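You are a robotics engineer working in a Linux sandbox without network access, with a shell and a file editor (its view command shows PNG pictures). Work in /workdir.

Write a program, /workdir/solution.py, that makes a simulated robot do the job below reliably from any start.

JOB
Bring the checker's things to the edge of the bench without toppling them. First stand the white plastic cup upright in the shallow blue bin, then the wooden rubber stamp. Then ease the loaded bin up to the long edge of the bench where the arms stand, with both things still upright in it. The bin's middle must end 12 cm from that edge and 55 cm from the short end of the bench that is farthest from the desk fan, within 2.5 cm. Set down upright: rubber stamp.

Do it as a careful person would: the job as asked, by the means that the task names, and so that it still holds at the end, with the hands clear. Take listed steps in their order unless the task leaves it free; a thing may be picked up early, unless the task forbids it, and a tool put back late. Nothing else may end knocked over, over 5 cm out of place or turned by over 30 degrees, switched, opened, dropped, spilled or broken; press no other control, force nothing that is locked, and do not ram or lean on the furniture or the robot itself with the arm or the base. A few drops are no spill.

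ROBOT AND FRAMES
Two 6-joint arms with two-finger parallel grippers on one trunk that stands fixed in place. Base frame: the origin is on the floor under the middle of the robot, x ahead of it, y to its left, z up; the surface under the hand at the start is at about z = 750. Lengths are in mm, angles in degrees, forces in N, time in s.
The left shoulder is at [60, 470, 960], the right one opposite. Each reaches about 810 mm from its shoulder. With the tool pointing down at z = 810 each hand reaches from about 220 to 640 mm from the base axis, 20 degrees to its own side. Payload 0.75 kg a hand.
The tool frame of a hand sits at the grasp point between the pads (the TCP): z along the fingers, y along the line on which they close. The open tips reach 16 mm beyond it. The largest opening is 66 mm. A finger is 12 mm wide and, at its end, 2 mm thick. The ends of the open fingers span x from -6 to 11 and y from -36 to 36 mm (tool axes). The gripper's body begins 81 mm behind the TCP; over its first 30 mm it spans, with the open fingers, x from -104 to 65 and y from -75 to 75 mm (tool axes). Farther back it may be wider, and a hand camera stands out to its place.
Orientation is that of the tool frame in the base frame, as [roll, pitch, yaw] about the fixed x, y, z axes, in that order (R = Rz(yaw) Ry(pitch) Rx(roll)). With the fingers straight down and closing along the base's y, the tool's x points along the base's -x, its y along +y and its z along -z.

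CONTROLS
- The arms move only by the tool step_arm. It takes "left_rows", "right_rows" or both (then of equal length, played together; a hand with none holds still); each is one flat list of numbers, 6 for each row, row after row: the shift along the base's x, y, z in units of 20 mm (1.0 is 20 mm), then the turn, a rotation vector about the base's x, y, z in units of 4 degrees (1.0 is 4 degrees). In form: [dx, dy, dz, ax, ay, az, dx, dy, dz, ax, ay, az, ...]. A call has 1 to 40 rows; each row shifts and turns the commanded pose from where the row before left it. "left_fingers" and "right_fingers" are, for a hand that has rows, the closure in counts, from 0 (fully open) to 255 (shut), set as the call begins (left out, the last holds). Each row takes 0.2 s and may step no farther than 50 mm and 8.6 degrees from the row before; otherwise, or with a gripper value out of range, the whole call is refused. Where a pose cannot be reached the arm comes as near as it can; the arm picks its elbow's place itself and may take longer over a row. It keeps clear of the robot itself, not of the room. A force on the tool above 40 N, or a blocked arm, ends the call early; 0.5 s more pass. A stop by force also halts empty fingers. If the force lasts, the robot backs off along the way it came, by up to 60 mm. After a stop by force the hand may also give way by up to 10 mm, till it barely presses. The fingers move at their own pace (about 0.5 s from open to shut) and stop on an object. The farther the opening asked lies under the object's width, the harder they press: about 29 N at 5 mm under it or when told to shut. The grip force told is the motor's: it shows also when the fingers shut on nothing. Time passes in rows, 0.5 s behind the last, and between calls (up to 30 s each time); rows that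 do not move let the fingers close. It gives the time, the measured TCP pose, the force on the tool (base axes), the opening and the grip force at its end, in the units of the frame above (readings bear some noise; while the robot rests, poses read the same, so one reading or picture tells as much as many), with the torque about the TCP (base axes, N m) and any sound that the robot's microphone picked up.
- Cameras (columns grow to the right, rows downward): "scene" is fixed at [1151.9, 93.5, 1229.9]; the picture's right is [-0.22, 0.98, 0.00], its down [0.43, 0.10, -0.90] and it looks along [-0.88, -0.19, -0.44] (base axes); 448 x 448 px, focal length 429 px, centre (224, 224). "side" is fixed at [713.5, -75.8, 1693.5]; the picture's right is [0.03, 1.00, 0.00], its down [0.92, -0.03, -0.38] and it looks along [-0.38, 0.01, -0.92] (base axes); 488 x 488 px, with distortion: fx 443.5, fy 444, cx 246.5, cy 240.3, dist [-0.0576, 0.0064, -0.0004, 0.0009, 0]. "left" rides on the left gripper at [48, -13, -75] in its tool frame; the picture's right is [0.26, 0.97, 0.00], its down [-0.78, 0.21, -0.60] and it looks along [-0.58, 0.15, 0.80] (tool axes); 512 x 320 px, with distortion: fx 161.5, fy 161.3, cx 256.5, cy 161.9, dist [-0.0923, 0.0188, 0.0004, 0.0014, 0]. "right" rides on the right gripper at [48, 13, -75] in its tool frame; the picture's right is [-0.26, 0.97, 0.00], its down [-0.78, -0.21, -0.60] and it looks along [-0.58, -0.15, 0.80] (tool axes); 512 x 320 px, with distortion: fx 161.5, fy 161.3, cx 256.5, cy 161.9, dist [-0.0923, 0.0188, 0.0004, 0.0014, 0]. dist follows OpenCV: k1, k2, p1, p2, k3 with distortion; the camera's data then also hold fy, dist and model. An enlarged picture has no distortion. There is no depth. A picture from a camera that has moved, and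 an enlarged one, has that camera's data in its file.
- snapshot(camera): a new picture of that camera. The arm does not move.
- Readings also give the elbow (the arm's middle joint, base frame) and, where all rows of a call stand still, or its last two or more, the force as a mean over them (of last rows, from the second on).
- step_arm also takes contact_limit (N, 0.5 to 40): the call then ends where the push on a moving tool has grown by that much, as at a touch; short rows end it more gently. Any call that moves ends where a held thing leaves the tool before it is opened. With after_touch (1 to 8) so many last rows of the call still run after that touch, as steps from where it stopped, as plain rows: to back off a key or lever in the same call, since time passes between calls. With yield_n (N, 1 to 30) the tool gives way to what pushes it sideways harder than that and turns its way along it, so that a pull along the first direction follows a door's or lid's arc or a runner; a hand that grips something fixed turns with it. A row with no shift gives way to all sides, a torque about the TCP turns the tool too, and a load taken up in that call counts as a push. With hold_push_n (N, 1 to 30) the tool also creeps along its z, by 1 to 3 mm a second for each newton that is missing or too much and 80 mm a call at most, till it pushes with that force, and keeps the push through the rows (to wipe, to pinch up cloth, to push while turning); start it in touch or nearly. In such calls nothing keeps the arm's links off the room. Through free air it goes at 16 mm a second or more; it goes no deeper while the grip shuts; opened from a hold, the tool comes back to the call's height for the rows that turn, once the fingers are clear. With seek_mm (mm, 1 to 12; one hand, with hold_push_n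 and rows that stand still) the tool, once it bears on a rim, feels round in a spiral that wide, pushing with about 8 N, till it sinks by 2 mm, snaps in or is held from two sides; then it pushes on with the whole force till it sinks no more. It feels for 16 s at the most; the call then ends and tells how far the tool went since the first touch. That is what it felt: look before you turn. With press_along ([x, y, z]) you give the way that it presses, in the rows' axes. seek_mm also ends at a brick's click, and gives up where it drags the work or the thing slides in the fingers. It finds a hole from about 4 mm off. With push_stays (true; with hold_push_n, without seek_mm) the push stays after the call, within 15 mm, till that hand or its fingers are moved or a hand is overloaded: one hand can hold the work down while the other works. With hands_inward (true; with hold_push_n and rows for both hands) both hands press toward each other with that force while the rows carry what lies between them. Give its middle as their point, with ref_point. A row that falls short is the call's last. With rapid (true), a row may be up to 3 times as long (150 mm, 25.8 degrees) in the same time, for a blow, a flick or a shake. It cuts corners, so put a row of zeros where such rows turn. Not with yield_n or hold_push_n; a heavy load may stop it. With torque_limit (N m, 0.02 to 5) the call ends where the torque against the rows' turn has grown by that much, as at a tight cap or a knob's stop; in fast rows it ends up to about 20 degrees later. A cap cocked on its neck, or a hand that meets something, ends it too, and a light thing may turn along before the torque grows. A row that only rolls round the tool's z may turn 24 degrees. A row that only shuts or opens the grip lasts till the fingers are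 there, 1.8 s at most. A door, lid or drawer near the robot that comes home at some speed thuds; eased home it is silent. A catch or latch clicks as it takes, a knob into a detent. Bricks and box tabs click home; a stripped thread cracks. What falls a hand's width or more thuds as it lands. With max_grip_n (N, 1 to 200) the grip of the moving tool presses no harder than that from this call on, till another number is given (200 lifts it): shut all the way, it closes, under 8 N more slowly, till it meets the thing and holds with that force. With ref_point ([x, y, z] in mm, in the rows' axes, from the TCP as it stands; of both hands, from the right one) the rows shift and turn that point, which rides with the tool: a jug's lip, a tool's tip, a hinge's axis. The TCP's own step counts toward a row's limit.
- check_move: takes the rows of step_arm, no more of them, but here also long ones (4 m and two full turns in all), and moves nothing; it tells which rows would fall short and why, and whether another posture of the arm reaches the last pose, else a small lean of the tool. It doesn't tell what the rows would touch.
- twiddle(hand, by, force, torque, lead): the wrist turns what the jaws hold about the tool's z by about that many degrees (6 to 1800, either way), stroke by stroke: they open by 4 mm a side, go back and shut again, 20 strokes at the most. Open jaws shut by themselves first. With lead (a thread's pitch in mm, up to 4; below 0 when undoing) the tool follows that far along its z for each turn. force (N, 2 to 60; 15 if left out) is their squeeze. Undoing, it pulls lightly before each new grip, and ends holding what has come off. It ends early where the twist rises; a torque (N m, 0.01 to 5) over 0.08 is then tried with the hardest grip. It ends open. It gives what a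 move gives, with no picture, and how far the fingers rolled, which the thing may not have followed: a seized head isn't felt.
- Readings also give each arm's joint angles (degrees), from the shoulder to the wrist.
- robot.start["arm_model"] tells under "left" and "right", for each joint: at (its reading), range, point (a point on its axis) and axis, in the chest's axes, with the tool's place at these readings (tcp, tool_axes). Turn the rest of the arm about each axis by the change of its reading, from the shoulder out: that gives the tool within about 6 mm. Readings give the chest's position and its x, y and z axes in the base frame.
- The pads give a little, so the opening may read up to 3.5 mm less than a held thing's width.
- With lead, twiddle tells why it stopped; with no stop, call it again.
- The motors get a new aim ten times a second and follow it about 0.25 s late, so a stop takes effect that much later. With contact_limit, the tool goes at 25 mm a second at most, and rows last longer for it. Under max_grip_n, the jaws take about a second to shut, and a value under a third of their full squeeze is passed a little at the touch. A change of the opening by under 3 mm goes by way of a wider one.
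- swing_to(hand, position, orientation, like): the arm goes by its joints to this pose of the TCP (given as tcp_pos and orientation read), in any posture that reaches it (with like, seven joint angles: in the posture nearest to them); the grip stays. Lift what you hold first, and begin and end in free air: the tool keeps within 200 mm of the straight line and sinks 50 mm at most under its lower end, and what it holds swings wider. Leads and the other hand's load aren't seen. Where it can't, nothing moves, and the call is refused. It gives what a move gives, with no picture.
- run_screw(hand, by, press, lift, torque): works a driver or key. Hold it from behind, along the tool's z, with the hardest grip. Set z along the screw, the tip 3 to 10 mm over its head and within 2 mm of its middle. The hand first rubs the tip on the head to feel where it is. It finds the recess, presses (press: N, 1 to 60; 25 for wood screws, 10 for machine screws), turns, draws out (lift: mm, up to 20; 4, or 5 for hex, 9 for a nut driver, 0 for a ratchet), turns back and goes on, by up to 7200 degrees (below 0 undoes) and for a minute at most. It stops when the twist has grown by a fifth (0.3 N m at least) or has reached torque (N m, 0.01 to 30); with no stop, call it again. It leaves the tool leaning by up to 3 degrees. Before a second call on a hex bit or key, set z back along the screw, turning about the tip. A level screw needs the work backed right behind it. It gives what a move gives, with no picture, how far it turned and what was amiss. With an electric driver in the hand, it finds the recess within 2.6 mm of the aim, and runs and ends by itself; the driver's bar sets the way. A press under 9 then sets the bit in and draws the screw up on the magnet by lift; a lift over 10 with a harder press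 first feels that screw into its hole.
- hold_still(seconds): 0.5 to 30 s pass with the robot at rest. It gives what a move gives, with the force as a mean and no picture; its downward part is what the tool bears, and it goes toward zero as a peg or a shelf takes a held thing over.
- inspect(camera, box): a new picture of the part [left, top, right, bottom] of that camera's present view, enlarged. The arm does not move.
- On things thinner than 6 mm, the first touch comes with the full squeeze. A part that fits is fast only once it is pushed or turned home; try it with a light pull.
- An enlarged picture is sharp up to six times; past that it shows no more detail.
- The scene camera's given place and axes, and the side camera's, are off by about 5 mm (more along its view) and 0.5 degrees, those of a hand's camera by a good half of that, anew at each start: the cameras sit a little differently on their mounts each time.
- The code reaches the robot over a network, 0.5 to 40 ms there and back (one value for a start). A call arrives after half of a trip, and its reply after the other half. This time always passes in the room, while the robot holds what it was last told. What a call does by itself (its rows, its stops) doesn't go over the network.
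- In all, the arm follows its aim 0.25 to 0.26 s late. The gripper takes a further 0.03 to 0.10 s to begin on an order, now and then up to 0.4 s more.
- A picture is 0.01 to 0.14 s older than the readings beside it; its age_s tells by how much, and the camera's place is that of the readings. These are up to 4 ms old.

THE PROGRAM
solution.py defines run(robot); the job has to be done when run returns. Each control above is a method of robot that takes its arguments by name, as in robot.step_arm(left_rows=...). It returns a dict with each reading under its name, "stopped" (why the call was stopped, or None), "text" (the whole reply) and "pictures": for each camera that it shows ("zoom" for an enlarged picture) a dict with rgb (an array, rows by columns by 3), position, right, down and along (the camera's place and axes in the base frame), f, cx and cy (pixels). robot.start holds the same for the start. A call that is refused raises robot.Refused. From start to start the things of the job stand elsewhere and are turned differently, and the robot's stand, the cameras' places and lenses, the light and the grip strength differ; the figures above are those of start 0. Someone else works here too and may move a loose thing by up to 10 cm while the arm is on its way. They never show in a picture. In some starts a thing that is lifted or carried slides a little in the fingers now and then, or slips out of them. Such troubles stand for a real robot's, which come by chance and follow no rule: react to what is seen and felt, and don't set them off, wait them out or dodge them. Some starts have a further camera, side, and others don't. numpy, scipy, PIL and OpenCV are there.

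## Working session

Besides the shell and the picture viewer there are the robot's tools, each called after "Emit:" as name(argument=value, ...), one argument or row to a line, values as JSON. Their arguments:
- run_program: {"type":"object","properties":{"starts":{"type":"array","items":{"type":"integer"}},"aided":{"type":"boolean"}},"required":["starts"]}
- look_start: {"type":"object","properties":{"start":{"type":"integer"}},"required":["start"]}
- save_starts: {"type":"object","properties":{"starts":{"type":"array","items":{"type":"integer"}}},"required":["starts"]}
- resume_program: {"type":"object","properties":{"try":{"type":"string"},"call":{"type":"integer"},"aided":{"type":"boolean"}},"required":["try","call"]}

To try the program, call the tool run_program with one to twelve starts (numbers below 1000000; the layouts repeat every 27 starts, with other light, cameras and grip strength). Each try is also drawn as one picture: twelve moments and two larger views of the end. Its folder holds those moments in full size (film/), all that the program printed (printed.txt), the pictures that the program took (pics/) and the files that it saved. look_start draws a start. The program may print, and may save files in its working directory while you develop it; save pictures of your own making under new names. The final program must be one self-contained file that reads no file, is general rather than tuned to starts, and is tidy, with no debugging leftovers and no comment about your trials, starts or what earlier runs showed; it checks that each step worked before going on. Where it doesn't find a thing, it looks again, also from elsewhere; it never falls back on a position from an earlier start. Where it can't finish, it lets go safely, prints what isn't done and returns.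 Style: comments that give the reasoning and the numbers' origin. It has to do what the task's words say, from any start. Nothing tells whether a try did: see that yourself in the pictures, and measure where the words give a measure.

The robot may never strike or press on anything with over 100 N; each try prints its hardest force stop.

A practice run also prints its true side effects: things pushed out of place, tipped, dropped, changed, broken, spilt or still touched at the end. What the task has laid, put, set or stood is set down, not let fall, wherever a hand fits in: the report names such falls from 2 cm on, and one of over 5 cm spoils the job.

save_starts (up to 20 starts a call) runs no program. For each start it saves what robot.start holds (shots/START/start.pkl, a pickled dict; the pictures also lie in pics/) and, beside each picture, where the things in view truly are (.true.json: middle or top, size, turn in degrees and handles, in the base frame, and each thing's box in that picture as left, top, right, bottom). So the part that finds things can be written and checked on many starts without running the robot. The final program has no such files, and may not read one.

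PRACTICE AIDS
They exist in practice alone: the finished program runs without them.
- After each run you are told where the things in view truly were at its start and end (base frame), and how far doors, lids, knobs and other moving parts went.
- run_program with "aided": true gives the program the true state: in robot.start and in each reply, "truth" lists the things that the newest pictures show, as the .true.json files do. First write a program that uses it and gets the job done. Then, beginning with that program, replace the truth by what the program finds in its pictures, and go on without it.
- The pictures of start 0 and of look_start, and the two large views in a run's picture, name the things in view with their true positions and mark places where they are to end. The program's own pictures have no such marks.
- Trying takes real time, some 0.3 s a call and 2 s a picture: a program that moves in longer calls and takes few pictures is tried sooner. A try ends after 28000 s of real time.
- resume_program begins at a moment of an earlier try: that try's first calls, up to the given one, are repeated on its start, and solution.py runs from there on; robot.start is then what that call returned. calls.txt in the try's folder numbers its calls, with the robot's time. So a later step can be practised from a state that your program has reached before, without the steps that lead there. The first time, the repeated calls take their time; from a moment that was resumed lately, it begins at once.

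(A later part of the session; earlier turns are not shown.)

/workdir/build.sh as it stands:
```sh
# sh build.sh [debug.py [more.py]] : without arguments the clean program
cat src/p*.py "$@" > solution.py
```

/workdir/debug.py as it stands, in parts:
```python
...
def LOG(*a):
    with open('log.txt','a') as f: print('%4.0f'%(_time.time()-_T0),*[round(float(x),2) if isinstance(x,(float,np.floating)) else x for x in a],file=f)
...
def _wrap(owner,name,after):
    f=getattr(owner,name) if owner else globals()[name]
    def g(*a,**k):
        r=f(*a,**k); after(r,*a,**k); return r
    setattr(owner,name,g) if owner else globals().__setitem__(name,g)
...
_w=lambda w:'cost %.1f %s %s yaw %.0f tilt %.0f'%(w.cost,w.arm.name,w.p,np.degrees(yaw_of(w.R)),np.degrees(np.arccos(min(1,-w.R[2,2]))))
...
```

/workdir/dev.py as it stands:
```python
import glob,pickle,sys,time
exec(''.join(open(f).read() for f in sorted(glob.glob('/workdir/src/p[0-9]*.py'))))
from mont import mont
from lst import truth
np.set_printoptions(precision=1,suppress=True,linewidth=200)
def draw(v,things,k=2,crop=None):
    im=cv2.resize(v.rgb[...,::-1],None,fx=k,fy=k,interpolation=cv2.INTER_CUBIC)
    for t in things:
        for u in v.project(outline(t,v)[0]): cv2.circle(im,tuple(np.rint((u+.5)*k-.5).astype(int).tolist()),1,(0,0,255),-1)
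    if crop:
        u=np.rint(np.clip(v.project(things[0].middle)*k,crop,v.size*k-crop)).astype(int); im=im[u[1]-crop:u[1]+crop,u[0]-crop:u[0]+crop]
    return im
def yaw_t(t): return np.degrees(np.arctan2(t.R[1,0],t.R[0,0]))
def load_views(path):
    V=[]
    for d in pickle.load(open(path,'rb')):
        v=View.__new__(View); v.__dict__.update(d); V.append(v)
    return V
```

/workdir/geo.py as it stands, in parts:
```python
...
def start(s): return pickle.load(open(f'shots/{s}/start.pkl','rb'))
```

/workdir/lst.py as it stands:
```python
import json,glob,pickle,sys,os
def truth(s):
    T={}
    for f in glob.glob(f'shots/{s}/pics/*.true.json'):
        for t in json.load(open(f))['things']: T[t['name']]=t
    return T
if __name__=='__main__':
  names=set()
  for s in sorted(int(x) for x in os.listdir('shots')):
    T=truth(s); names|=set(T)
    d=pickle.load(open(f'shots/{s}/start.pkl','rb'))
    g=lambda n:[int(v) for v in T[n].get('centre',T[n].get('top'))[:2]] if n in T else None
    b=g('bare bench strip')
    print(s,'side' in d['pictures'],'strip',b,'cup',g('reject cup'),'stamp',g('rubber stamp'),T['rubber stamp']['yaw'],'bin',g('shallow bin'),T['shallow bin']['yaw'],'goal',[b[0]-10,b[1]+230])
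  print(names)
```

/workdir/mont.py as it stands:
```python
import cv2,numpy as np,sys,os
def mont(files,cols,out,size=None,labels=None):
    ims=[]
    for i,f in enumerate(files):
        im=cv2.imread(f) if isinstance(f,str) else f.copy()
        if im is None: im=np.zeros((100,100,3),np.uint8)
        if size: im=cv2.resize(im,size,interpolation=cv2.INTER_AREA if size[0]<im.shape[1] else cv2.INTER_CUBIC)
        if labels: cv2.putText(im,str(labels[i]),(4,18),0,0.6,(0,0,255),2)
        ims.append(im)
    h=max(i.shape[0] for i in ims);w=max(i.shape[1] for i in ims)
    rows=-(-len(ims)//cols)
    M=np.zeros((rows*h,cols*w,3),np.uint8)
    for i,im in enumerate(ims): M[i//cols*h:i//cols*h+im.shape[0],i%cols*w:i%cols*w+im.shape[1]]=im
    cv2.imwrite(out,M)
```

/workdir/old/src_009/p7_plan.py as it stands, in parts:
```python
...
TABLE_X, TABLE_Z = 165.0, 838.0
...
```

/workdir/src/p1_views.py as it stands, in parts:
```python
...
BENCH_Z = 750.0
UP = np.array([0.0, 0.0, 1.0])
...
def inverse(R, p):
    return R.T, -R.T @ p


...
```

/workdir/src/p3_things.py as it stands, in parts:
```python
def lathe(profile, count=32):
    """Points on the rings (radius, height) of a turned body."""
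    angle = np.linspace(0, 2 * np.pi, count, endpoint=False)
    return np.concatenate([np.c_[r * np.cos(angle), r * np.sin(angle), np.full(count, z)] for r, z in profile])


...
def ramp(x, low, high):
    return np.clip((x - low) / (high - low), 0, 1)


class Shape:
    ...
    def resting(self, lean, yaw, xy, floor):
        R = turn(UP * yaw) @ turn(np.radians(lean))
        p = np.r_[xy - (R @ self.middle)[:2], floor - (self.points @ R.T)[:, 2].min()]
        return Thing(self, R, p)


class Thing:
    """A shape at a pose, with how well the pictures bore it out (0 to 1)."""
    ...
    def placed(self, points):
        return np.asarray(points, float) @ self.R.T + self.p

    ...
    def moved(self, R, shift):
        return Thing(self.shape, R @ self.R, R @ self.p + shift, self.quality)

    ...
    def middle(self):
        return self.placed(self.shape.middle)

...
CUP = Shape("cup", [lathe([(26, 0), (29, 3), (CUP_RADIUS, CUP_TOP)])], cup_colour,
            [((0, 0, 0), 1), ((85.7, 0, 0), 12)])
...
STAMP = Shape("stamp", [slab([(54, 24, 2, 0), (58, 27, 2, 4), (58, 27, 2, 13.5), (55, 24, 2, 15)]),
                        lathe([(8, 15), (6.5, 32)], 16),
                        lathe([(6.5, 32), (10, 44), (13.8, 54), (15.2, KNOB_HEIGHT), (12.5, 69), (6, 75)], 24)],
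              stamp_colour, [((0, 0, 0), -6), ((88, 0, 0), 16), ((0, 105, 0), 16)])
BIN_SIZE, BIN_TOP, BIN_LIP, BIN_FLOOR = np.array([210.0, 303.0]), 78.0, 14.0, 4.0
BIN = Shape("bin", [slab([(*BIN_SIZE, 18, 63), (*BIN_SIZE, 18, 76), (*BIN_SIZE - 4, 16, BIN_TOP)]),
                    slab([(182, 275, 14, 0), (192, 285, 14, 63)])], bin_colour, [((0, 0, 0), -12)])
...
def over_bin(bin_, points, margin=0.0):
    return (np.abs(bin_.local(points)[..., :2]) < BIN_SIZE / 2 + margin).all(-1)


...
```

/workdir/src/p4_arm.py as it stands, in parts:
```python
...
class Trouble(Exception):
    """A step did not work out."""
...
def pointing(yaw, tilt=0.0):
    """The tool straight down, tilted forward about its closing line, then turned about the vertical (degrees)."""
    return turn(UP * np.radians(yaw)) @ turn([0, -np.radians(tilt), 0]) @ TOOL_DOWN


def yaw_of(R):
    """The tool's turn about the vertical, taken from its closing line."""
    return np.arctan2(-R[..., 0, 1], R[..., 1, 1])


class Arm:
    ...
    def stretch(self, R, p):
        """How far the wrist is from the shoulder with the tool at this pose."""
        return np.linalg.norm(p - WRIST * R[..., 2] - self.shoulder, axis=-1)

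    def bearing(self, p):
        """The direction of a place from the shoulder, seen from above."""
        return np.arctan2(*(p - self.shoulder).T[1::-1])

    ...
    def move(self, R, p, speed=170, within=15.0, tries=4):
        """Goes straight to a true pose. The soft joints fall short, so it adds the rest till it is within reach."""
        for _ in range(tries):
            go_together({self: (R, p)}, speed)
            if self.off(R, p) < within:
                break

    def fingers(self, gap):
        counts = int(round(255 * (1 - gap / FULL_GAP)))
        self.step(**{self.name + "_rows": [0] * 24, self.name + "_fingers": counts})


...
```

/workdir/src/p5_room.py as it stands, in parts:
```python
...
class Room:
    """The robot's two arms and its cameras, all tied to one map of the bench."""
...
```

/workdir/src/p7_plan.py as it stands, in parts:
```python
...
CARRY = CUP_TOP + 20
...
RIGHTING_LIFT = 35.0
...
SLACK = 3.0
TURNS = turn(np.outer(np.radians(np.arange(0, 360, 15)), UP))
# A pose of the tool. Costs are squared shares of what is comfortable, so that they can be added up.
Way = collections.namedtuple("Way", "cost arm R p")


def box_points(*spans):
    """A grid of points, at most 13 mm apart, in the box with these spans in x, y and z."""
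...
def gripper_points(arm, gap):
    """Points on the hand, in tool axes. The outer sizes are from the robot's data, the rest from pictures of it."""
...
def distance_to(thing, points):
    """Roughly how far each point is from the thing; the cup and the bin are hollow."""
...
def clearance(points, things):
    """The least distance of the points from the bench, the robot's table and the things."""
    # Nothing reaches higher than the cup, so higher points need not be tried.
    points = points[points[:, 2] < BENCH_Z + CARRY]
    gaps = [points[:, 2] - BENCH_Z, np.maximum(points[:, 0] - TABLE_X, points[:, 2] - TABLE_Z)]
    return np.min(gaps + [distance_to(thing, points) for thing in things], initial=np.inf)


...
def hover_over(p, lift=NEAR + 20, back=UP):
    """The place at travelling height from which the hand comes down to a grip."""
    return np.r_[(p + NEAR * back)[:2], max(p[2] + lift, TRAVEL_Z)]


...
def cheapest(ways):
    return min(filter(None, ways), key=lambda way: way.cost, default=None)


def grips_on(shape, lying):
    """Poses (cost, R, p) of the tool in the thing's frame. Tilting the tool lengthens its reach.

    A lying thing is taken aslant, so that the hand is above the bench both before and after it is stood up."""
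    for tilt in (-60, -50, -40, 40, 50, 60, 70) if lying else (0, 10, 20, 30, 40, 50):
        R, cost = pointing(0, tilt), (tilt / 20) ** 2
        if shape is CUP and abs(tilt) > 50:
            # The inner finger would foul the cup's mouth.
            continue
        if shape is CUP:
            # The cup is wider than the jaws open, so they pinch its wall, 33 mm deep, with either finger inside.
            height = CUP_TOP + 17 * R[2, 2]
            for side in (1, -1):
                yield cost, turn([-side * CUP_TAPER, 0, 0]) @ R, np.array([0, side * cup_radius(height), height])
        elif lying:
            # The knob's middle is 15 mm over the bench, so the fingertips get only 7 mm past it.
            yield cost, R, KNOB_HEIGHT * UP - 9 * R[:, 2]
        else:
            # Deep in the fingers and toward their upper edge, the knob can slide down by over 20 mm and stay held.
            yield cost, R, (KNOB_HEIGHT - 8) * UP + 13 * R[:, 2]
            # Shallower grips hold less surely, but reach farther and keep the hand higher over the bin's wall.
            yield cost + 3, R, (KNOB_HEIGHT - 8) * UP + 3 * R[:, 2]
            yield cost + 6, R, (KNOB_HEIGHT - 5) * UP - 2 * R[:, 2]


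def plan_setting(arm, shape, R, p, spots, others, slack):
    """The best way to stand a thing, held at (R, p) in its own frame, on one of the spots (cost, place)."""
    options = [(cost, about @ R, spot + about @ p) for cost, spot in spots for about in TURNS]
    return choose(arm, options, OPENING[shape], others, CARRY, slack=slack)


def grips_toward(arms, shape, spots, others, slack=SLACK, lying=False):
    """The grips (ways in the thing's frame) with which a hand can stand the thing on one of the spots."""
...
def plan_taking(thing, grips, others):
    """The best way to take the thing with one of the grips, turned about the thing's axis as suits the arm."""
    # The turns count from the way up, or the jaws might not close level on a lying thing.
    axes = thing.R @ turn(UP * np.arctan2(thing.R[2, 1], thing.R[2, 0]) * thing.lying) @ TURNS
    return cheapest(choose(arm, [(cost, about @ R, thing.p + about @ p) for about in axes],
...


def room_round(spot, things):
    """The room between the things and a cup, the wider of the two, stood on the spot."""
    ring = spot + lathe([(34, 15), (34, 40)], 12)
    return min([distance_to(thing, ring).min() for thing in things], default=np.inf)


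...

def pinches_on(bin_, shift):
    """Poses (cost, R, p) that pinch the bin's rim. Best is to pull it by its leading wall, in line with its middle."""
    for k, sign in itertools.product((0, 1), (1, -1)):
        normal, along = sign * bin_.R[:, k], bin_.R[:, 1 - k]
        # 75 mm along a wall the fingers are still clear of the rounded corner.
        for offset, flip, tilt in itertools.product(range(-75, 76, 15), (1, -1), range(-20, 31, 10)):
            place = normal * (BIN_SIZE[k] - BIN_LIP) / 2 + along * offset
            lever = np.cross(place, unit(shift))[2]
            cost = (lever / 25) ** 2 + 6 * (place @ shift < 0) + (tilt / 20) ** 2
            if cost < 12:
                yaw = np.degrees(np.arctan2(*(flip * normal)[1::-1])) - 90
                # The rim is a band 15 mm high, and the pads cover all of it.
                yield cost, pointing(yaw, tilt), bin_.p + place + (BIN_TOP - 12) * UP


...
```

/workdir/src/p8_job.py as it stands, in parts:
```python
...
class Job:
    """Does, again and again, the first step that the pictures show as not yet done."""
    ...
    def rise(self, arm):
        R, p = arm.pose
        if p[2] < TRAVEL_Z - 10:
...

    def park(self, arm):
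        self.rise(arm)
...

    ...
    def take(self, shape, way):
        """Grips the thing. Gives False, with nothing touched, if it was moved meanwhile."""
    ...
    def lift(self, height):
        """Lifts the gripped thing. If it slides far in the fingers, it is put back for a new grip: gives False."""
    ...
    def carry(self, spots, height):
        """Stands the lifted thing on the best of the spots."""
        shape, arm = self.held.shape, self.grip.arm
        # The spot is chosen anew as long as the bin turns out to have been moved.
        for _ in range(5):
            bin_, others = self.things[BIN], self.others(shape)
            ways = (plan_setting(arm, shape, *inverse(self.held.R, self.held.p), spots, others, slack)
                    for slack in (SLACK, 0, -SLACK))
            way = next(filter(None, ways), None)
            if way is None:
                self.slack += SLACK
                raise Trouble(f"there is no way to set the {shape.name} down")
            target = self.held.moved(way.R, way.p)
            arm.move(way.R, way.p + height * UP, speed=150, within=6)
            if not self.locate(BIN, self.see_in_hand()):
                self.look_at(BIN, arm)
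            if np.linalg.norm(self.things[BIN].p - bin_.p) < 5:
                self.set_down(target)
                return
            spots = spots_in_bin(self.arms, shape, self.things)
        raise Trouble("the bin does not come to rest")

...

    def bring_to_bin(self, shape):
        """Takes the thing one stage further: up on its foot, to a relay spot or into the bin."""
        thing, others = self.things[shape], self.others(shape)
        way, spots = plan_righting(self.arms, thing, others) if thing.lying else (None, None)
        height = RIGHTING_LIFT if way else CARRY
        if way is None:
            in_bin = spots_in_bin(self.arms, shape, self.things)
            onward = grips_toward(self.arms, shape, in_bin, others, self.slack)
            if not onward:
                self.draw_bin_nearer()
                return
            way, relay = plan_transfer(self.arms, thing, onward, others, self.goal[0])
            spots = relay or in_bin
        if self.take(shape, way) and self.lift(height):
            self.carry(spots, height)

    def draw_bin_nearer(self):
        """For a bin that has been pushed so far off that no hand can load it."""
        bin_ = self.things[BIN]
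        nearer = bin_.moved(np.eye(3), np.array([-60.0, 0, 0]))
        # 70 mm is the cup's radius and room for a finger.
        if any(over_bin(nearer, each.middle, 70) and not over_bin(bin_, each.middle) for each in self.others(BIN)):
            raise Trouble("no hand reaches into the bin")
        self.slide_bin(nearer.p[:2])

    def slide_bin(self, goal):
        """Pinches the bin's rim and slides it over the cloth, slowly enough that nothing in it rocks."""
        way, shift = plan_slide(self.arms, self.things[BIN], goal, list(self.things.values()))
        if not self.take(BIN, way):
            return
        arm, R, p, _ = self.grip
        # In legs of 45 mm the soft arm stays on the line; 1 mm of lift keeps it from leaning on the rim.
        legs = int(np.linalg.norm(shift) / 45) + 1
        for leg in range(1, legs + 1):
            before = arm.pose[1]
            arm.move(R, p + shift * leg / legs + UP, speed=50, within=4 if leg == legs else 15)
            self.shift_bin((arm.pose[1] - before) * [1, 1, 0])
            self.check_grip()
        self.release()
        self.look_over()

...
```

Emit:
run_program(
  starts=[61,63,67,76],
)

```text
start 61: the program ran to its end; ended at 293 s after 244 calls; force stops 0; side effects: none; picture: runs/017_start61/film.png
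truly, at the start (base frame, mm): reject cup middle [348.0, -407.0, 800.0], turned 71.0 degrees; shallow blue bin top [583.0, -116.0, 754.0], turned 180.0 degrees; rubber stamp middle [346.0, 29.0, 788.0], turned -156.0 degrees; shallow bin middle [583.0, -116.0, 789.0], turned 180.0 degrees; bare bench strip top [320.0, -150.0, 750.0], turned 90.0 degrees; dial middle [505.0, 200.0, 798.0], turned to 0.0 degrees (shut 0.0, open 355.0); clockwork timer middle [505.0, 200.0, 767.0], turned -110.0 degrees; nozzle cap middle [585.0, -415.0, 838.0], turned 65.0 degrees; batch card middle [520.0, 340.0, 751.0], turned 94.0 degrees; fresh glue bottle middle [585.0, -415.0, 798.0], turned 65.0 degrees; nozzle cap middle [650.0, -470.0, 838.0], turned 115.0 degrees; fresh glue bottle middle [650.0, -470.0, 798.0], turned 115.0 degrees
truly, at the end (base frame, mm): reject cup middle [289.0, -10.0, 804.0], turned 119.0 degrees; shallow blue bin top [312.0, 79.0, 754.0], turned 179.0 degrees; rubber stamp middle [272.0, 94.0, 792.0], turned 162.0 degrees; shallow bin middle [312.0, 79.0, 789.0], turned 179.0 degrees; bare bench strip top [320.0, -150.0, 750.0], turned 90.0 degrees; nozzle cap middle [585.0, -415.0, 838.0], turned 65.0 degrees; bench scale tare button middle [529.0, -695.0, 769.0], slid to -0.0 (shut 0.0, open 2.0); ink pad middle [545.0, 485.0, 758.0], turned 90.0 degrees; nozzle cap middle [650.0, -470.0, 838.0], turned 115.0 degrees; fresh glue bottle middle [585.0, -415.0, 798.0], turned 65.0 degrees; batch card middle [520.0, 340.0, 751.0], turned 94.0 degrees; bench scale middle [615.0, -640.0, 759.0], turned -90.0 degrees; fresh glue bottle middle [650.0, -470.0, 798.0], turned 115.0 degrees
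truly, parts that move: dial turns from 0 (shut) to 355 (open) degrees: 0 at the start, 0 to 0 on the way, 0 at the end; bench scale tare button slides from 0 (shut) to 2 (open) mm: -0 at the start, -0 to -0 on the way, -0 at the end
Looking again: the cup is not in the grip
Done: cup and stamp stand in the bin at its place.
goal [312.1  77.1] bin [310.6  78.8]

start 63: the program ran to its end; ended at 331 s after 280 calls; force stops 0; side effects: none; picture: runs/017_start63/film.png
truly, at the start (base frame, mm): reject cup middle [395.0, -250.0, 800.0], turned 107.0 degrees; shallow blue bin top [599.0, -51.0, 754.0], turned 180.0 degrees; rubber stamp middle [340.0, 151.0, 788.0], turned -151.0 degrees; shallow bin middle [599.0, -51.0, 789.0], turned 180.0 degrees; bare bench strip top [370.0, -100.0, 750.0], turned 90.0 degrees; dial middle [555.0, 250.0, 798.0], turned to 0.0 degrees (shut 0.0, open 355.0); clockwork timer middle [555.0, 250.0, 767.0], turned -110.0 degrees; nozzle cap middle [635.0, -365.0, 838.0], turned 65.0 degrees; batch card middle [570.0, 390.0, 751.0], turned 94.0 degrees; fresh glue bottle middle [635.0, -365.0, 798.0], turned 65.0 degrees; nozzle cap middle [700.0, -420.0, 838.0], turned 115.0 degrees
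truly, at the end (base frame, mm): reject cup middle [398.0, 39.0, 804.0], turned 158.0 degrees; shallow blue bin top [356.0, 130.0, 754.0], turned 179.0 degrees; rubber stamp middle [312.0, 60.0, 792.0], turned 148.0 degrees; shallow bin middle [356.0, 130.0, 789.0], turned 179.0 degrees; bare bench strip top [370.0, -100.0, 750.0], turned 90.0 degrees; ink pad middle [595.0, 535.0, 758.0], turned 90.0 degrees; nozzle cap middle [635.0, -365.0, 838.0], turned 65.0 degrees; batch card middle [570.0, 390.0, 751.0], turned 94.0 degrees
truly, parts that move: dial turns from 0 (shut) to 355 (open) degrees: 0 at the start, 0 to 0 on the way, 0 at the end; bench scale tare button slides from 0 (shut) to 2 (open) mm: -0 at the start, -0 to -0 on the way, -0 at the end
Looking again: the cup is not in the grip
Done: cup and stamp stand in the bin at its place.
goal [359.7 122.8] bin [357.2 126.3]

start 67: the program ran to its end; ended at 276 s after 225 calls; force stops 0; side effects: none; picture: runs/017_start67/film.png
truly, at the start (base frame, mm): reject cup middle [405.0, -208.0, 800.0], turned -96.0 degrees; shallow blue bin top [554.0, 32.0, 754.0], turned -180.0 degrees; rubber stamp middle [416.0, 374.0, 788.0], turned 44.0 degrees; shallow bin middle [554.0, 32.0, 789.0], turned -180.0 degrees; bare bench strip top [320.0, -50.0, 750.0], turned 90.0 degrees; dial middle [505.0, 300.0, 798.0], turned to 0.0 degrees (shut 0.0, open 355.0); clockwork timer middle [505.0, 300.0, 767.0], turned -110.0 degrees; batch card middle [520.0, 440.0, 751.0], turned 94.0 degrees; nozzle cap middle [585.0, -315.0, 838.0], turned 65.0 degrees; fresh glue bottle middle [585.0, -315.0, 798.0], turned 65.0 degrees
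truly, at the end (base frame, mm): reject cup middle [304.0, 85.0, 804.0], turned -1.0 degrees; shallow blue bin top [313.0, 176.0, 754.0], turned -179.0 degrees; rubber stamp middle [265.0, 242.0, 792.0], turned 49.0 degrees; shallow bin middle [313.0, 176.0, 789.0], turned -179.0 degrees; bare bench strip top [320.0, -50.0, 750.0], turned 90.0 degrees; bench scale tare button middle [529.0, -595.0, 769.0], slid to -0.0 (shut 0.0, open 2.0); batch card middle [520.0, 440.0, 751.0], turned 94.0 degrees; ink pad middle [545.0, 585.0, 758.0], turned 90.0 degrees; desk fan vanes middle [611.0, -826.0, 1015.0], turned to 0.0 degrees (shut 0.0, open 180.0); dial middle [505.0, 300.0, 798.0], turned to 0.0 degrees (shut 0.0, open 355.0); bench scale middle [615.0, -540.0, 759.0], turned -90.0 degrees; nozzle cap middle [585.0, -315.0, 838.0], turned 65.0 degrees; clockwork timer middle [505.0, 300.0, 767.0], turned -110.0 degrees
truly, parts that move: dial turns from 0 (shut) to 355 (open) degrees: 0 at the start, 0 to 0 on the way, 0 at the end; bench scale tare button slides from 0 (shut) to 2 (open) mm: -0 at the start, -0 to -0 on the way, -0 at the end; desk fan vanes turns from 0 (shut) to 180 (open) degrees: 0 at the start, 0 to 0 on the way, 0 at the end
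Looking again: the cup is not in the grip
Done: cup and stamp stand in the bin at its place.
goal [313.7 174. ] bin [312.8 173.6]

start 76: the program ran to its end; ended at 348 s after 296 calls; force stops 0; side effects: none; picture: runs/017_start76/film.png
truly, at the start (base frame, mm): reject cup middle [410.0, -389.0, 800.0], turned 54.0 degrees; shallow blue bin top [586.0, -159.0, 754.0], turned -180.0 degrees; rubber stamp middle [365.0, 352.0, 788.0], turned -91.0 degrees; shallow bin middle [586.0, -159.0, 789.0], turned -180.0 degrees; bare bench strip top [320.0, -100.0, 750.0], turned 90.0 degrees; dial middle [505.0, 250.0, 798.0], turned to 0.0 degrees (shut 0.0, open 355.0); nozzle cap middle [585.0, -365.0, 838.0], turned 65.0 degrees; clockwork timer middle [505.0, 250.0, 767.0], turned -110.0 degrees; fresh glue bottle middle [585.0, -365.0, 798.0], turned 65.0 degrees; nozzle cap middle [650.0, -420.0, 838.0], turned 115.0 degrees; fresh glue bottle middle [650.0, -420.0, 798.0], turned 115.0 degrees
truly, at the end (base frame, mm): reject cup middle [273.0, 36.0, 804.0], turned 53.0 degrees; shallow blue bin top [313.0, 128.0, 754.0], turned 180.0 degrees; rubber stamp middle [275.0, 174.0, 792.0], turned 180.0 degrees; shallow bin middle [313.0, 128.0, 789.0], turned 180.0 degrees; bare bench strip top [320.0, -100.0, 750.0], turned 90.0 degrees; bench scale tare button middle [529.0, -645.0, 769.0], slid to -0.0 (shut 0.0, open 2.0); ink pad middle [545.0, 535.0, 758.0], turned 90.0 degrees; nozzle cap middle [585.0, -365.0, 838.0], turned 65.0 degrees; batch card middle [520.0, 390.0, 751.0], turned 94.0 degrees; bench scale middle [615.0, -590.0, 759.0], turned -90.0 degrees; nozzle cap middle [650.0, -420.0, 838.0], turned 115.0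 degrees; fresh glue bottle middle [585.0, -365.0, 798.0], turned 65.0 degrees; desk fan vanes middle [611.0, -876.0, 1015.0], turned to 0.0 degrees (shut 0.0, open 180.0); dial middle [505.0, 250.0, 798.0], turned to 0.0 degrees (shut 0.0, open 355.0)
truly, parts that move: dial turns from 0 (shut) to 355 (open) degrees: 0 at the start, 0 to 0 on the way, 0 at the end; bench scale tare button slides from 0 (shut) to 2 (open) mm: -0 at the start, -0 to -0 on the way, -0 at the end; desk fan vanes turns from 0 (shut) to 180 (open) degrees: 0 at the start, 0 to 0 on the way, 0 at the end
Looking again: the cup is not in the grip
Done: cup and stamp stand in the bin at its place.
goal [316.2 123.9] bin [316.3 126.8]
```

```bash
cd /workdir; for s in 61 63 67 76; do echo == $s; grep -E "DROPPED|TROUBLE|STOPPED|way| cup \[|lift|take" runs/017_start$s/log.txt | cut -c1-110 | awk '/DROPPED/{f=1} f' | grep -v MISS | sed -n '3,15p'; done
```

```text
== 61
 180 look 16 ok cup [ 284.4 -397.9  750. ] tilt 0.0 yaw 19.7 q 0.82;
 186 way cost 3.9 right [ 272.9 -365.6  833.3] yaw 20 tilt 11 
 202 look 18 ok cup [ 284.7 -397.5  750. ] tilt 0.0 yaw 2.5 q 0.85;
 206 look 19 ok cup [ 285.1 -397.6  750. ] tilt 0.0 yaw 3.4 q 0.83;
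 210 look 20 ok cup [ 285.2 -398.   750. ] tilt 0.0 yaw 4.1 q 0.80;
 212 take True 3.1 32.7
 216 look 21 hand cup [ 276.6 -401.9  765.5] tilt 1.7 yaw 3.8 q 0.79;
 224 look 22 hand cup [ 285.2 -398.1  869. ] tilt 0.0 yaw 3.6 q 0.78;
 224 lift True
 231 look 23 hand cup [ 562.5 -197.9  872.4] tilt 0.0 yaw 44.4 q 0.88;
 243 look 25 hand cup [ 564.6 -200.5  772.9] tilt 2.5 yaw 44.6 q 0.95;
 248 look 26 hand cup [ 561.1 -201.4  754.2] tilt 0.0 yaw 44.8 q 0.95;
 259 look 27 ok cup [ 560.1 -202.   754. ] tilt 0.0 yaw -7.8 q 0.95;
== 63
 164 look 10 ok cup [ 397.2 -283.2  750. ] tilt 0.0 yaw 1.9 q 0.84;
 167 way cost 14.6 right [ 379.  -254.   835.3] yaw 32 tilt 30 
 181 look 12 ok cup [ 397.5 -282.1  750. ] tilt 0.0 yaw -5.0 q 0.84;
 185 look 13 ok cup [ 397.4 -281.9  750. ] tilt 0.0 yaw 1.1 q 0.84;
 191 look 14 ok cup [ 397.4 -282.2  750. ] tilt 0.0 yaw 5.4 q 0.85;
 192 take True 4.9 31.0
 199 look 15 hand cup [ 399.  -282.   776.6] tilt 1.8 yaw 4.9 q 0.83;
 204 look 16 hand cup [ 400.4 -281.2  868.2] tilt 1.8 yaw 4.5 q 0.84;
 204 lift True
 212 look 17 hand cup [ 643.4 -142.6  873.2] tilt 0.6 yaw 30.2 q 0.87;
 223 look 19 hand cup [ 641.2 -139.2  771.1] tilt 0.9 yaw 30.2 q 0.90;
 228 look 20 hand cup [ 644.6 -138.5  761. ] tilt 2.1 yaw 29.9 q 0.88;
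 233 look 21 hand cup [ 641.6 -141.9  752.5] tilt 1.2 yaw 29.9 q 0.85;
== 67
 161 look 10 ok cup [ 400.7 -226.7  750. ] tilt 0.0 yaw 4.2 q 0.83;
 164 way cost 3.6 right [ 381.5 -198.3  834. ] yaw 34 tilt 20 
 178 look 12 ok cup [ 401.  -226.3  750. ] tilt 0.0 yaw 5.2 q 0.85;
 183 look 13 ok cup [ 401.4 -226.1  750. ] tilt 0.0 yaw 6.2 q 0.86;
 188 look 14 ok cup [ 401.2 -226.6  750. ] tilt 0.0 yaw -0.3 q 0.82;
 189 take True 3.5 33.4
 197 look 15 hand cup [ 405.2 -224.8  774.6] tilt 1.7 yaw 0.4 q 0.77;
 202 look 16 hand cup [ 408.6 -222.1  869.8] tilt 2.2 yaw 0.5 q 0.82;
 202 lift True
 211 look 17 hand cup [537.7 -59.9 875.2] tilt 0.6 yaw 45.0 q 0.89;
 220 look 19 hand cup [533.4 -55.5 772.2] tilt 1.3 yaw 45.1 q 0.92;
 225 look 20 hand cup [537.  -55.8 756.6] tilt 2.1 yaw 45.1 q 0.86;
 233 look 21 ok cup [541. -60. 754.] tilt 0.0 yaw 1.8 q 0.93;
== 76
 153 look 10 ok cup [ 460.9 -334.8  750. ] tilt 0.0 yaw -1.1 q 0.87;
 155 way cost 2.2 right [ 444.3 -304.9  833.3] yaw 29 tilt 11 
 168 look 12 ok cup [ 461.2 -334.8  750. ] tilt 0.0 yaw 0.0 q 0.88;
 174 look 13 ok cup [ 461.2 -334.7  750. ] tilt 0.0 yaw 0.1 q 0.87;
 178 look 14 ok cup [ 461.1 -335.   750. ] tilt 0.0 yaw -3.2 q 0.89;
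 180 take True 2.8 32.8
 187 look 15 hand cup [ 463.3 -335.7  774.4] tilt 1.2 yaw -3.5 q 0.89;
 192 look 16 hand cup [ 465.6 -331.8  870.7] tilt 2.1 yaw -3.0 q 0.82;
 192 lift True
 199 look 17 hand cup [ 545.6 -252.   874.2] tilt 2.2 yaw -0.1 q 0.87;
 206 look 19 hand cup [ 547.7 -247.8  773.1] tilt 1.8 yaw -0.1 q 0.90;
 211 look 20 hand cup [ 547.5 -249.8  752.6] tilt 1.7 yaw 0.1 q 0.83;
 219 look 21 ok cup [ 546.6 -250.   754. ] tilt 0.0 yaw 4.9 q 0.88;
```

```bash
cd /workdir && python3 - <<'E'
def sub(s,old,new):
    assert s.count(old)==1,(s.count(old),old)
    return s.replace(old,new)
p='src/p7_plan.py'; s=open(p).read()
s=sub(s,'''Way = collections.namedtuple("Way", "cost arm R p")
''','''Way = collections.namedtuple("Way", "cost arm R p")
# A place for a thing's foot, and the orientations it may have there: unless given, upright and turned any way.
Spot = collections.namedtuple("Spot", "cost p turns", defaults=[TURNS])
''')
old=s[s.index("def grips_on(shape, lying):"):s.index("            # The cup is wider than the jaws open")]
s=s.replace(old,'''def grips_on(shape, lying):
    """Poses (cost, R, p) of the tool in the thing's frame. Tilting the tool lengthens its reach.

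    A lying thing is taken aslant, so that the hand is above the bench both before and after it is stood up."""
    # Beyond 50 degrees the inner finger would foul the cup's mouth; beyond 110 the hand would meet the stamp's block.
    most = 110 if lying and shape is STAMP else 50
    for tilt in [*range(-most, -39, 10), *range(40, most + 1, 10)] if lying else range(0, most + 1, 10):
        R, cost = pointing(0, tilt), (tilt / 20) ** 2
        if shape is CUP:
''')
s=sub(s,'''    """The best way to stand a thing, held at (R, p) in its own frame, on one of the spots (cost, place)."""
    options = [(cost, about @ R, spot + about @ p) for cost, spot in spots for about in TURNS]
''','''    """The best way to set a thing, held at (R, p) in its own frame, on one of the spots."""
    options = [(spot.cost, about @ R, spot.p + about @ p) for spot in spots for about in spot.turns]
''')
old=s[s.index("def room_round(spot, things):"):s.index("def pinches_on(")]
s=s.replace(old,'''def room_round(place, things):
    """The room between the things and a cup, the wider of the two, stood at the place."""
    ring = place + lathe([(34, 15), (34, 40)], 12)
    return min([distance_to(thing, ring).min() for thing in things], default=np.inf)


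def free_in_bin(bin_, others, along=range(-88, 89, 22)):
    """Spots on the bin's floor, 15 mm or more from its walls, at these places along its length."""
    spots = []
    for offset in itertools.product(range(-40, 41, 20), along, [BIN_FLOOR]):
        place = bin_.placed(offset)
        room = room_round(place, [other for other in others if other is not bin_])
        if room > 20:
            spots.append(Spot(2 * ramp(room, 60, 20), place))
    return spots


def spots_in_bin(arms, shape, things):
    """The stamp may stand on any free spot. The cup goes to the end away from the stamp, which need not then be
    carried over it, and each of its spots bears the cost of the stamp's way in."""
    bin_ = things[BIN]
    if shape is STAMP:
        return free_in_bin(bin_, [things[CUP]])
    end = np.copysign(88, (things[CUP].p - things[STAMP].p) @ bin_.R[:, 1])
    spots = []
    for spot in free_in_bin(bin_, [things[STAMP]], [end]):
        loaded = [bin_, Thing(CUP, np.eye(3), spot.p)]
        # Twice the slack, since the cup too will come out a little off; 20 is above the cost of any grip.
        grip = cheapest(grips_toward(arms, STAMP, free_in_bin(bin_, loaded), loaded, 2 * SLACK))
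        spots.append(Spot(spot.cost + (grip.cost if grip else 20), spot.p))
    return spots


def plan_transfer(arms, thing, onward, others, lane_x):
    """How to take a standing thing, and the spots on the bench to stand it on first, if no onward grip can take it.

    Such relay spots lie in the bare lane along the near edge that the bin is to slide through."""
    direct = plan_taking(thing, onward, others)
    # Gripping twice is worth it only if it spares the arm both its full stretch (3) and a tilt of 40 degrees (4).
    detour = 7
    if direct and direct.cost < cheapest(onward).cost + detour:
        return direct, None
    spots = []
    for x, y in itertools.product((lane_x - 20, lane_x + 30), range(-200, 201, 50)):
        place = np.array([x, y, BENCH_Z])
        if room_round(place, others) > 40:
            again = plan_taking(Thing(thing.shape, np.eye(3), place), onward, others)
            if again:
                spots.append(Spot(again.cost + detour, place))
    relay = plan_taking(thing, grips_toward(arms, thing.shape, spots, others), others)
    best = cheapest([direct, relay])
    if best is None:
        raise Trouble(f"no hand can bring the {thing.shape.name} to the bin")
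    return best, None if best is direct else spots


def plan_righting(arms, thing, others):
    """How to take a lying thing so as to stand it up where it lies, if there is room, and the spots for that."""
    places = [np.r_[thing.middle[:2] + offset, BENCH_Z] for offset in itertools.product((-30, 0, 30), repeat=2)]
    # The bench begins some 50 mm beyond the robot's table, and the thing must stand well on it.
    spots = [Spot(np.sum((place - thing.middle)[:2] ** 2) / 50 ** 2, place)
             for place in places if room_round(place, others) > 30 and place[0] > TABLE_X + 100]
    return plan_taking(thing, grips_toward(arms, thing.shape, spots, others, lying=True), others), spots


def plan_laying_clear(arms, thing, others, lane_x):
    """How to take a lying thing, best from straight above, and spots in the lane where it could then be stood up."""
    spots = []
    for y, about in itertools.product((-200, 200), TURNS[::4]):
        place, turned = np.array([lane_x, y, BENCH_Z]), thing.moved(about, 0)
        laid = turned.moved(np.eye(3), place - np.r_[turned.middle[:2], turned.lowest])
        righting = room_round(place, others) > 30 and plan_righting(arms, laid, others)[0]
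        if righting:
            spots.append(Spot(righting.cost, laid.p, [laid.R]))
    # The tool's lean from the vertical counts by its sine, which is 0.35 for 20 degrees.
    grips = [Way((R[2, 2] / 0.35) ** 2, arm, R, p) for arm in arms for _, R, p in grips_on(thing.shape, True)]
    way = plan_taking(thing, grips, others)
    if way is None or not spots:
        raise Trouble(f"no hand can stand the fallen {thing.shape.name} up")
    return way, spots


''')
open(p,'w').write(s)

p='src/p8_job.py'; s=open(p).read()
old=s[s.index("    def bring_to_bin(self, shape):"):s.index("    def draw_bin_nearer(self):")]
s=s.replace(old,'''    def transfer(self, shape, way, spots, height):
        if self.take(shape, way) and self.lift(height):
            self.carry(spots, height)

    def bring_to_bin(self, shape):
        """Takes the thing one stage further: up on its foot, to a relay spot or into the bin."""
        thing, others = self.things[shape], self.others(shape)
        if thing.lying:
            self.stand_up(shape)
            return
        in_bin = spots_in_bin(self.arms, shape, self.things)
        onward = grips_toward(self.arms, shape, in_bin, others, self.slack)
        if not onward:
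            self.draw_bin_nearer()
            return
        way, relay = plan_transfer(self.arms, thing, onward, others, self.goal[0])
        self.transfer(shape, way, relay or in_bin, CARRY)

    def stand_up(self, shape):
        """Stands a fallen thing up where it lies. If there is no room for that, it is first laid in the open."""
        thing, others = self.things[shape], self.others(shape)
        way, spots = plan_righting(self.arms, thing, others)
        if way:
            self.transfer(shape, way, spots, RIGHTING_LIFT)
        else:
            self.transfer(shape, *plan_laying_clear(self.arms, thing, others, self.goal[0]), CARRY)

''')
s=sub(s,'"""Stands the lifted thing on the best of the spots."""','"""Sets the lifted thing on the best of the spots."""')
open(p,'w').write(s)
E
cat > t32.py <<'E'
from dev import *
rng=np.random.default_rng(int(sys.argv[1])); SH=globals()[sys.argv[2]]; where=sys.argv[3]
def d(w): return '%s %.1f t%d y%d'%(w.arm.name[0],w.cost,round(np.degrees(np.arccos(min(1,-w.R[2,2])))),np.degrees(yaw_of(w.R)))
for s in rng.choice(27,int(sys.argv[4]),replace=False):
    T=truth(s); b=T['bare bench strip']; sx,sy=b.get('centre',b.get('top'))[:2]; goal=np.array([sx-10,sy+230.])
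    class Rb: start=pickle.load(open(f'shots/{s}/start.pkl','rb'))
    arms=list(Room(Rb).arms.values())
    mk=lambda sh,n: sh.resting((0,0,0),np.radians(T[n]['yaw']),np.array(T[n]['centre'][:2]),750)
    B=mk(BIN,'shallow bin'); O=Thing(CUP,np.eye(3),B.p+[0,-88,4]) if SH is STAMP else mk(STAMP,'rubber stamp'); ot=[B,O]
    home=np.array(T['rubber stamp' if SH is STAMP else 'reject cup']['centre'][:2])
    while 1:
        xy=B.p[:2]+rng.uniform([-70,-20],[20,110])*[1,1 if SH is STAMP else -1] if where=='bin' else home+(B.p[:2]-home)*rng.uniform()+rng.normal(0,25,2)
        th=SH.resting(SH.rests[1][0],rng.uniform(0,7),xy,754 if where=='bin' else 750); P=th.placed(SH.points)
        if (over_bin(B,P,-14).all() if where=='bin' else not over_bin(B,P,-5).any()) and distance_to(O,P).min()>2: break
    out=[];t=time.time()
    try:
        w,sp=plan_righting(arms,th,ot)
        if not w:
            w,sp=plan_laying_clear(arms,th,ot,goal[0]); held=th.moved(*inverse(w.R,w.p))
            put=plan_setting(w.arm,SH,*inverse(held.R,held.p),sp,ot,-3); out.append('lay '+d(w)+' -> '+(d(put) if put else '!!!'))
        else: out.append('right '+d(w))
    except Trouble as e: out.append('!!! '+str(e))
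    print(s,(xy-B.p[:2]).round(),*out,round(time.time()-t),sep=' | ',flush=True)
E
(python3 t32.py 1 STAMP bench 14 > v/a.txt &  python3 t32.py 2 STAMP bin 14 > v/b.txt; wait); cat v/a.txt v/b.txt
```

```text
7 | [-150.  102.] | !!! no hand can stand the fallen stamp up | 12
0 | [-131.  195.] | right l 16.8 t8 y22 | 0
5 | [-146.  172.] | !!! no hand can stand the fallen stamp up | 10
26 | [-136.  182.] | !!! no hand can stand the fallen stamp up | 9
12 | [-132.  209.] | lay l 2.3 t22 y-63 -> l 6.1 t22 y56 | 8
10 | [-123.  169.] | right l 5.9 t48 y36 | 0
25 | [-196.  268.] | right l 5.5 t48 y-144 | 1
23 | [-177.  315.] | right l 5.6 t48 y40 | 1
22 | [-175.  401.] | right l 5.0 t48 y44 | 1
6 | [-166.  140.] | lay l 0.0 t2 y-30 -> l 6.3 t2 y-150 | 8
19 | [-49. 298.] | right l 6.3 t48 y-112 | 0
20 | [-172.  228.] | right l 18.9 t8 y-59 | 0
2 | [-108.  234.] | right l 16.2 t8 y-53 | 0
16 | [-133.  216.] | right l 6.5 t48 y-148 | 0
7 | [-32.  62.] | !!! no hand can stand the fallen stamp up | 13
18 | [-9. 31.] | !!! no hand can stand the fallen stamp up | 9
21 | [-39.  46.] | !!! no hand can stand the fallen stamp up | 14
20 | [-0. 21.] | !!! no hand can stand the fallen stamp up | 11
26 | [-28.  70.] | !!! no hand can stand the fallen stamp up | 9
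3 | [-61.   6.] | !!! no hand can stand the fallen stamp up | 8
19 | [-9. 90.] | !!! no hand can stand the fallen stamp up | 7
13 | [-33.  47.] | !!! no hand can stand the fallen stamp up | 8
15 | [ 8. 37.] | !!! no hand can stand the fallen stamp up | 8
1 | [-15.  88.] | !!! no hand can stand the fallen stamp up | 8
5 | [-8. 24.] | !!! no hand can stand the fallen stamp up | 8
9 | [-51.  -7.] | !!! no hand can stand the fallen stamp up | 8
11 | [-7. 39.] | !!! no hand can stand the fallen stamp up | 8
25 | [ 5. 30.] | !!! no hand can stand the fallen stamp up | 9
```

```bash
cd /workdir && cat > t33.py <<'E'
from dev import *
rng=np.random.default_rng(int(sys.argv[1])); SH=STAMP
def d(w): return '%s %.1f t%d y%d'%(w.arm.name[0],w.cost,round(np.degrees(np.arccos(min(1,-w.R[2,2])))),np.degrees(yaw_of(w.R)))
for s in rng.choice(27,int(sys.argv[2]),replace=False):
    T=truth(s); b=T['bare bench strip']; sx,sy=b.get('centre',b.get('top'))[:2]; goal=np.array([sx-10,sy+230.])
    class Rb: start=pickle.load(open(f'shots/{s}/start.pkl','rb'))
    arms=list(Room(Rb).arms.values())
    mk=lambda sh,n: sh.resting((0,0,0),np.radians(T[n]['yaw']),np.array(T[n]['centre'][:2]),750)
    B=mk(BIN,'shallow bin'); O=Thing(CUP,np.eye(3),B.p+[0,-88,4])
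    while 1:
        xy=B.p[:2]+rng.uniform([-70,-20],[20,110])
        th=SH.resting(SH.rests[1][0],rng.uniform(0,7),xy,754); P=th.placed(SH.points)
        if over_bin(B,P,-14).all() and distance_to(O,P).min()>2: break
    out=[]
    for pull in (0,60,120,180,240):
        m=lambda x:x.moved(np.eye(3),np.array([-pull,0,0.]))
        grips = [Way((R[2, 2] / 0.35) ** 2, arm, R, p) for arm in arms for _, R, p in grips_on(SH, True)]
        w=plan_taking(m(th),grips,[m(B),m(O)]); out.append(d(w) if w else '-')
    print(s,B.p[:2],(xy-B.p[:2]).round(),'yaw %.0f'%np.degrees(np.arctan2(th.R[1,2],th.R[0,2])),*out,sep=' | ',flush=True)
E
python3 t33.py 2 20
```

```text
20 | [ 625. -111.] | [-39.  46.] | yaw -93 | - | - | - | - | -
6 | [534.   8.] | [-0. 21.] | yaw -79 | - | l 2.1 t22 y-79 | l 0.9 t12 y-79 | l 0.3 t12 y-79 | l 0.0 t2 y-79
25 | [532. -27.] | [-28.  70.] | yaw -47 | - | l 1.2 t12 y-47 | l 0.2 t12 y-47 | l 0.0 t2 y-47 | l 0.0 t2 y-47
2 | [545. -66.] | [-61.   6.] | yaw -95 | - | - | - | - | -
3 | [ 578. -143.] | [-9. 90.] | yaw 168 | - | - | - | - | -
19 | [ 550. -155.] | [-33.  47.] | yaw 148 | - | r 1.3 t12 y-31 | r 1.1 t12 y-31 | r 1.2 t12 y-31 | r 1.2 t12 y148
21 | [558.  27.] | [ 8. 37.] | yaw -92 | - | l 3.0 t22 y-92 | l 1.0 t12 y-92 | l 0.3 t2 y-92 | l 0.1 t2 y-92
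14 | [556.  31.] | [-15.  88.] | yaw 110 | - | - | l 1.7 t22 y-70 | l 1.0 t22 y-70 | l 1.0 t22 y-70
10 | [509. -31.] | [-8. 24.] | yaw 120 | l 2.3 t18 y-60 | l 1.0 t18 y-60 | l 0.2 t8 y-60 | l 0.2 t8 y-60 | l 0.3 t8 y-60
23 | [ 576. -167.] | [-51.  -7.] | yaw -75 | - | - | - | - | -
24 | [572.  -1.] | [-7. 39.] | yaw -90 | - | - | l 1.3 t22 y-89 | l 0.4 t12 y-89 | l 0.1 t2 y-89
22 | [ 586. -159.] | [ 5. 30.] | yaw -59 | - | r 3.9 t2 y120 | r 0.9 t2 y120 | r 0.8 t2 y120 | r 0.7 t2 y120
5 | [ 653. -225.] | [-17.  80.] | yaw 73 | - | r 2.9 t22 y73 | r 0.8 t12 y73 | r 0.4 t12 y73 | r 0.3 t12 y73
16 | [ 509. -134.] | [-16.  -5.] | yaw -82 | r 1.6 t12 y97 | r 0.7 t12 y97 | r 0.6 t12 y97 | r 0.5 t12 y97 | r 0.4 t12 y97
26 | [ 552. -180.] | [ 5. -7.] | yaw 91 | - | r 1.4 t8 y90 | r 0.6 t8 y90 | r 0.5 t8 y90 | r 0.4 t8 y90
18 | [535. -21.] | [-26.  61.] | yaw 112 | - | l 1.6 t2 y-67 | l 0.0 t2 y-67 | l 0.0 t2 y-67 | l 0.0 t2 y-67
1 | [ 567. -171.] | [14. 78.] | yaw 140 | - | - | r 1.9 t12 y-39 | r 1.2 t12 y-39 | r 1.1 t12 y140
4 | [617. -82.] | [-14.  46.] | yaw -63 | - | - | - | r 1.8 t2 y116 | r 0.5 t2 y116
17 | [548. -28.] | [-50.  70.] | yaw 133 | - | - | - | - | -
13 | [554.  32.] | [-41. -14.] | yaw 66 | - | l 3.1 t18 y-113 | l 0.9 t8 y-113 | l 0.4 t2 y-113 | l 0.3 t2 y-113
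```

```bash
cd /workdir && python3 - <<'E'
def sub(s,old,new):
    assert s.count(old)==1,(s.count(old),old)
    return s.replace(old,new)
p='src/p7_plan.py'; s=open(p).read()
old=s[s.index("def plan_laying_clear("):s.index("def pinches_on(")]
s=s.replace(old,'''def plan_laying_clear(arms, thing, others, lane_x):
    """How to take a lying thing, best from straight above, and spots in the lane where it could then be stood up."""
    # The tool's lean from the vertical counts by its sine, which is 0.35 for 20 degrees.
    grips = [Way((R[2, 2] / 0.35) ** 2, arm, R, p) for arm in arms for _, R, p in grips_on(thing.shape, True)]
    way, spots = plan_taking(thing, grips, others), []
    places = [np.array([lane_x, way.arm.side * y, BENCH_Z]) for y in (200, 300, 400)] if way else []
    for place, about in itertools.product([each for each in places if room_round(each, others) > 40][:1], TURNS[::2]):
        turned = thing.moved(about, 0)
        laid = turned.moved(np.eye(3), place - np.r_[turned.middle[:2], turned.lowest])
        righting, _ = plan_righting(arms, laid, others)
        if righting:
            spots.append(Spot(righting.cost, laid.p, [laid.R]))
    return way if spots else None, spots


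''')
open(p,'w').write(s)

p='src/p8_job.py'; s=open(p).read()
old=s[s.index("    def stand_up(self, shape):"):s.index("    def slide_bin(self, goal):")]
s=s.replace(old,'''    def stand_up(self, shape):
        """Stands a fallen thing up where it lies. If there is no room for that, it is first laid in the open."""
        thing, others = self.things[shape], self.others(shape)
        (way, spots), height = plan_righting(self.arms, thing, others), RIGHTING_LIFT
        if way is None:
            (way, spots), height = plan_laying_clear(self.arms, thing, others, self.goal[0]), CARRY
        if way:
            self.transfer(shape, way, spots, height)
        elif over_bin(self.things[BIN], thing.middle):
            self.draw_bin_nearer()
        else:
            raise Trouble(f"no hand gets at the fallen {shape.name}")

    def draw_bin_nearer(self):
        """For when no hand reaches far enough into the bin. It comes no nearer to the edge than its goal."""
        bin_ = self.things[BIN]
        nearer = bin_.moved(np.eye(3), np.array([-60.0, 0, 0]))
        outside = [each.middle for each in self.others(BIN) if not over_bin(bin_, each.middle)]
        # 70 mm is the cup's radius and room for a finger.
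        if nearer.p[0] < self.goal[0] or any(over_bin(nearer, middle, 70) for middle in outside):
            raise Trouble("no hand reaches into the bin")
        self.slide_bin(nearer.p[:2])

''')
open(p,'w').write(s)
E
cat > x_drop.py <<'E'

# ---- practice only: topples one thing once, to try the recovery ----
_done=[]
def _topple(job,shape):
    t=job.things[shape]; z=t.p[2]+(88 if shape is CUP else 68)+8
    opts=[]
    for arm in job.arms:
        for a in np.radians(np.arange(0,360,15)):
            d=np.array([np.cos(a),np.sin(a),0])
            if shape is STAMP and abs(d@t.R[:,1])<0.93: continue
            r=(36 if shape is CUP else 15)
            p0=np.r_[t.p[:2],z]-d*(r+20); p1=p0+d*(20+(55 if shape is CUP else 32))
            end=t.p+d*(100 if shape is CUP else 70)
            inside=over_bin(job.things[BIN],t.p)
            if (not over_bin(job.things[BIN],end,-25) if inside else over_bin(job.things[BIN],end,30) or end[0]<job.goal[0]-70): continue
            for tilt in (0,15,30,45):
                R=pointing(np.degrees(arm.bearing(p0)),tilt)
                if max(arm.stretch(R,q) for q in (p0,p1,hover_over(p0)))<590 and min(clearance(gripper_points(arm,0)@R.T+q,job.others(shape)) for q in (p0,p1))>3:
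                    opts.append((tilt,len(opts),arm,R,p0,p1)); break
    if not opts: LOG('NO TOPPLE'); return
    _,_,arm,R,p0,p1=opts[int(t.p[0]*13)%len(opts)]
    for o in job.arms: job.rise(o) if o is arm else job.park(o)
    arm.fingers(0); arm.move(R,hover_over(p0),within=5); arm.move(R,p0,100,3); arm.move(R,p1,50,tries=1); arm.move(R,p1+90*UP,tries=1); arm.fingers(60)
    LOG('DROPPED toppled',shape.name); raise Trouble('toppled on purpose')
_b=Job.bring_to_bin; _s=Job.slide_bin
def _bb(job,shape):
    if MODE=='cup' and not _done: _done.append(1); _topple(job,CUP)
    _b(job,shape)
def _ss(job,goal):
    if MODE=='stamp' and not _done: _done.append(1); _topple(job,STAMP)
    _s(job,goal)
Job.bring_to_bin=_bb; Job.slide_bin=_ss
_wrap(None,'plan_laying_clear',lambda r,*a:LOG('laying way',r[0] and _w(r[0]),len(r[1])))
_run=run
def run(robot):
    global MODE
    MODE='cup' if 'side' in robot.start['pictures'] and int(robot.start['left_tcp_pos'][2])%3 else 'stamp'
    _run(robot)
E
sh build.sh debug.py x_drop.py; python3 - <<'E'
import pickle,glob
for s in range(0,60):
    try: st=pickle.load(open(f'/workdir/shots/{s}/start.pkl','rb'))
    except: continue
    print(s,'cup' if 'side' in st['pictures'] and int(st['left_tcp_pos'][2])%3 else 'stamp',end='; ')
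E
```

```text
0 cup; 1 stamp; 2 stamp; 3 cup; 4 cup; 5 cup; 6 cup; 7 cup; 8 cup; 9 cup; 10 cup; 11 stamp; 12 cup; 13 stamp; 14 cup; 15 stamp; 16 cup; 17 cup; 18 cup; 19 stamp; 20 stamp; 21 cup; 22 cup; 23 cup; 24 cup; 25 cup; 26 stamp; 27 stamp; 28 stamp; 29 stamp; 30 cup; 31 cup; 32 cup; 33 cup; 34 stamp; 35 cup; 36 cup; 37 cup; 38 stamp; 39 stamp; 
```

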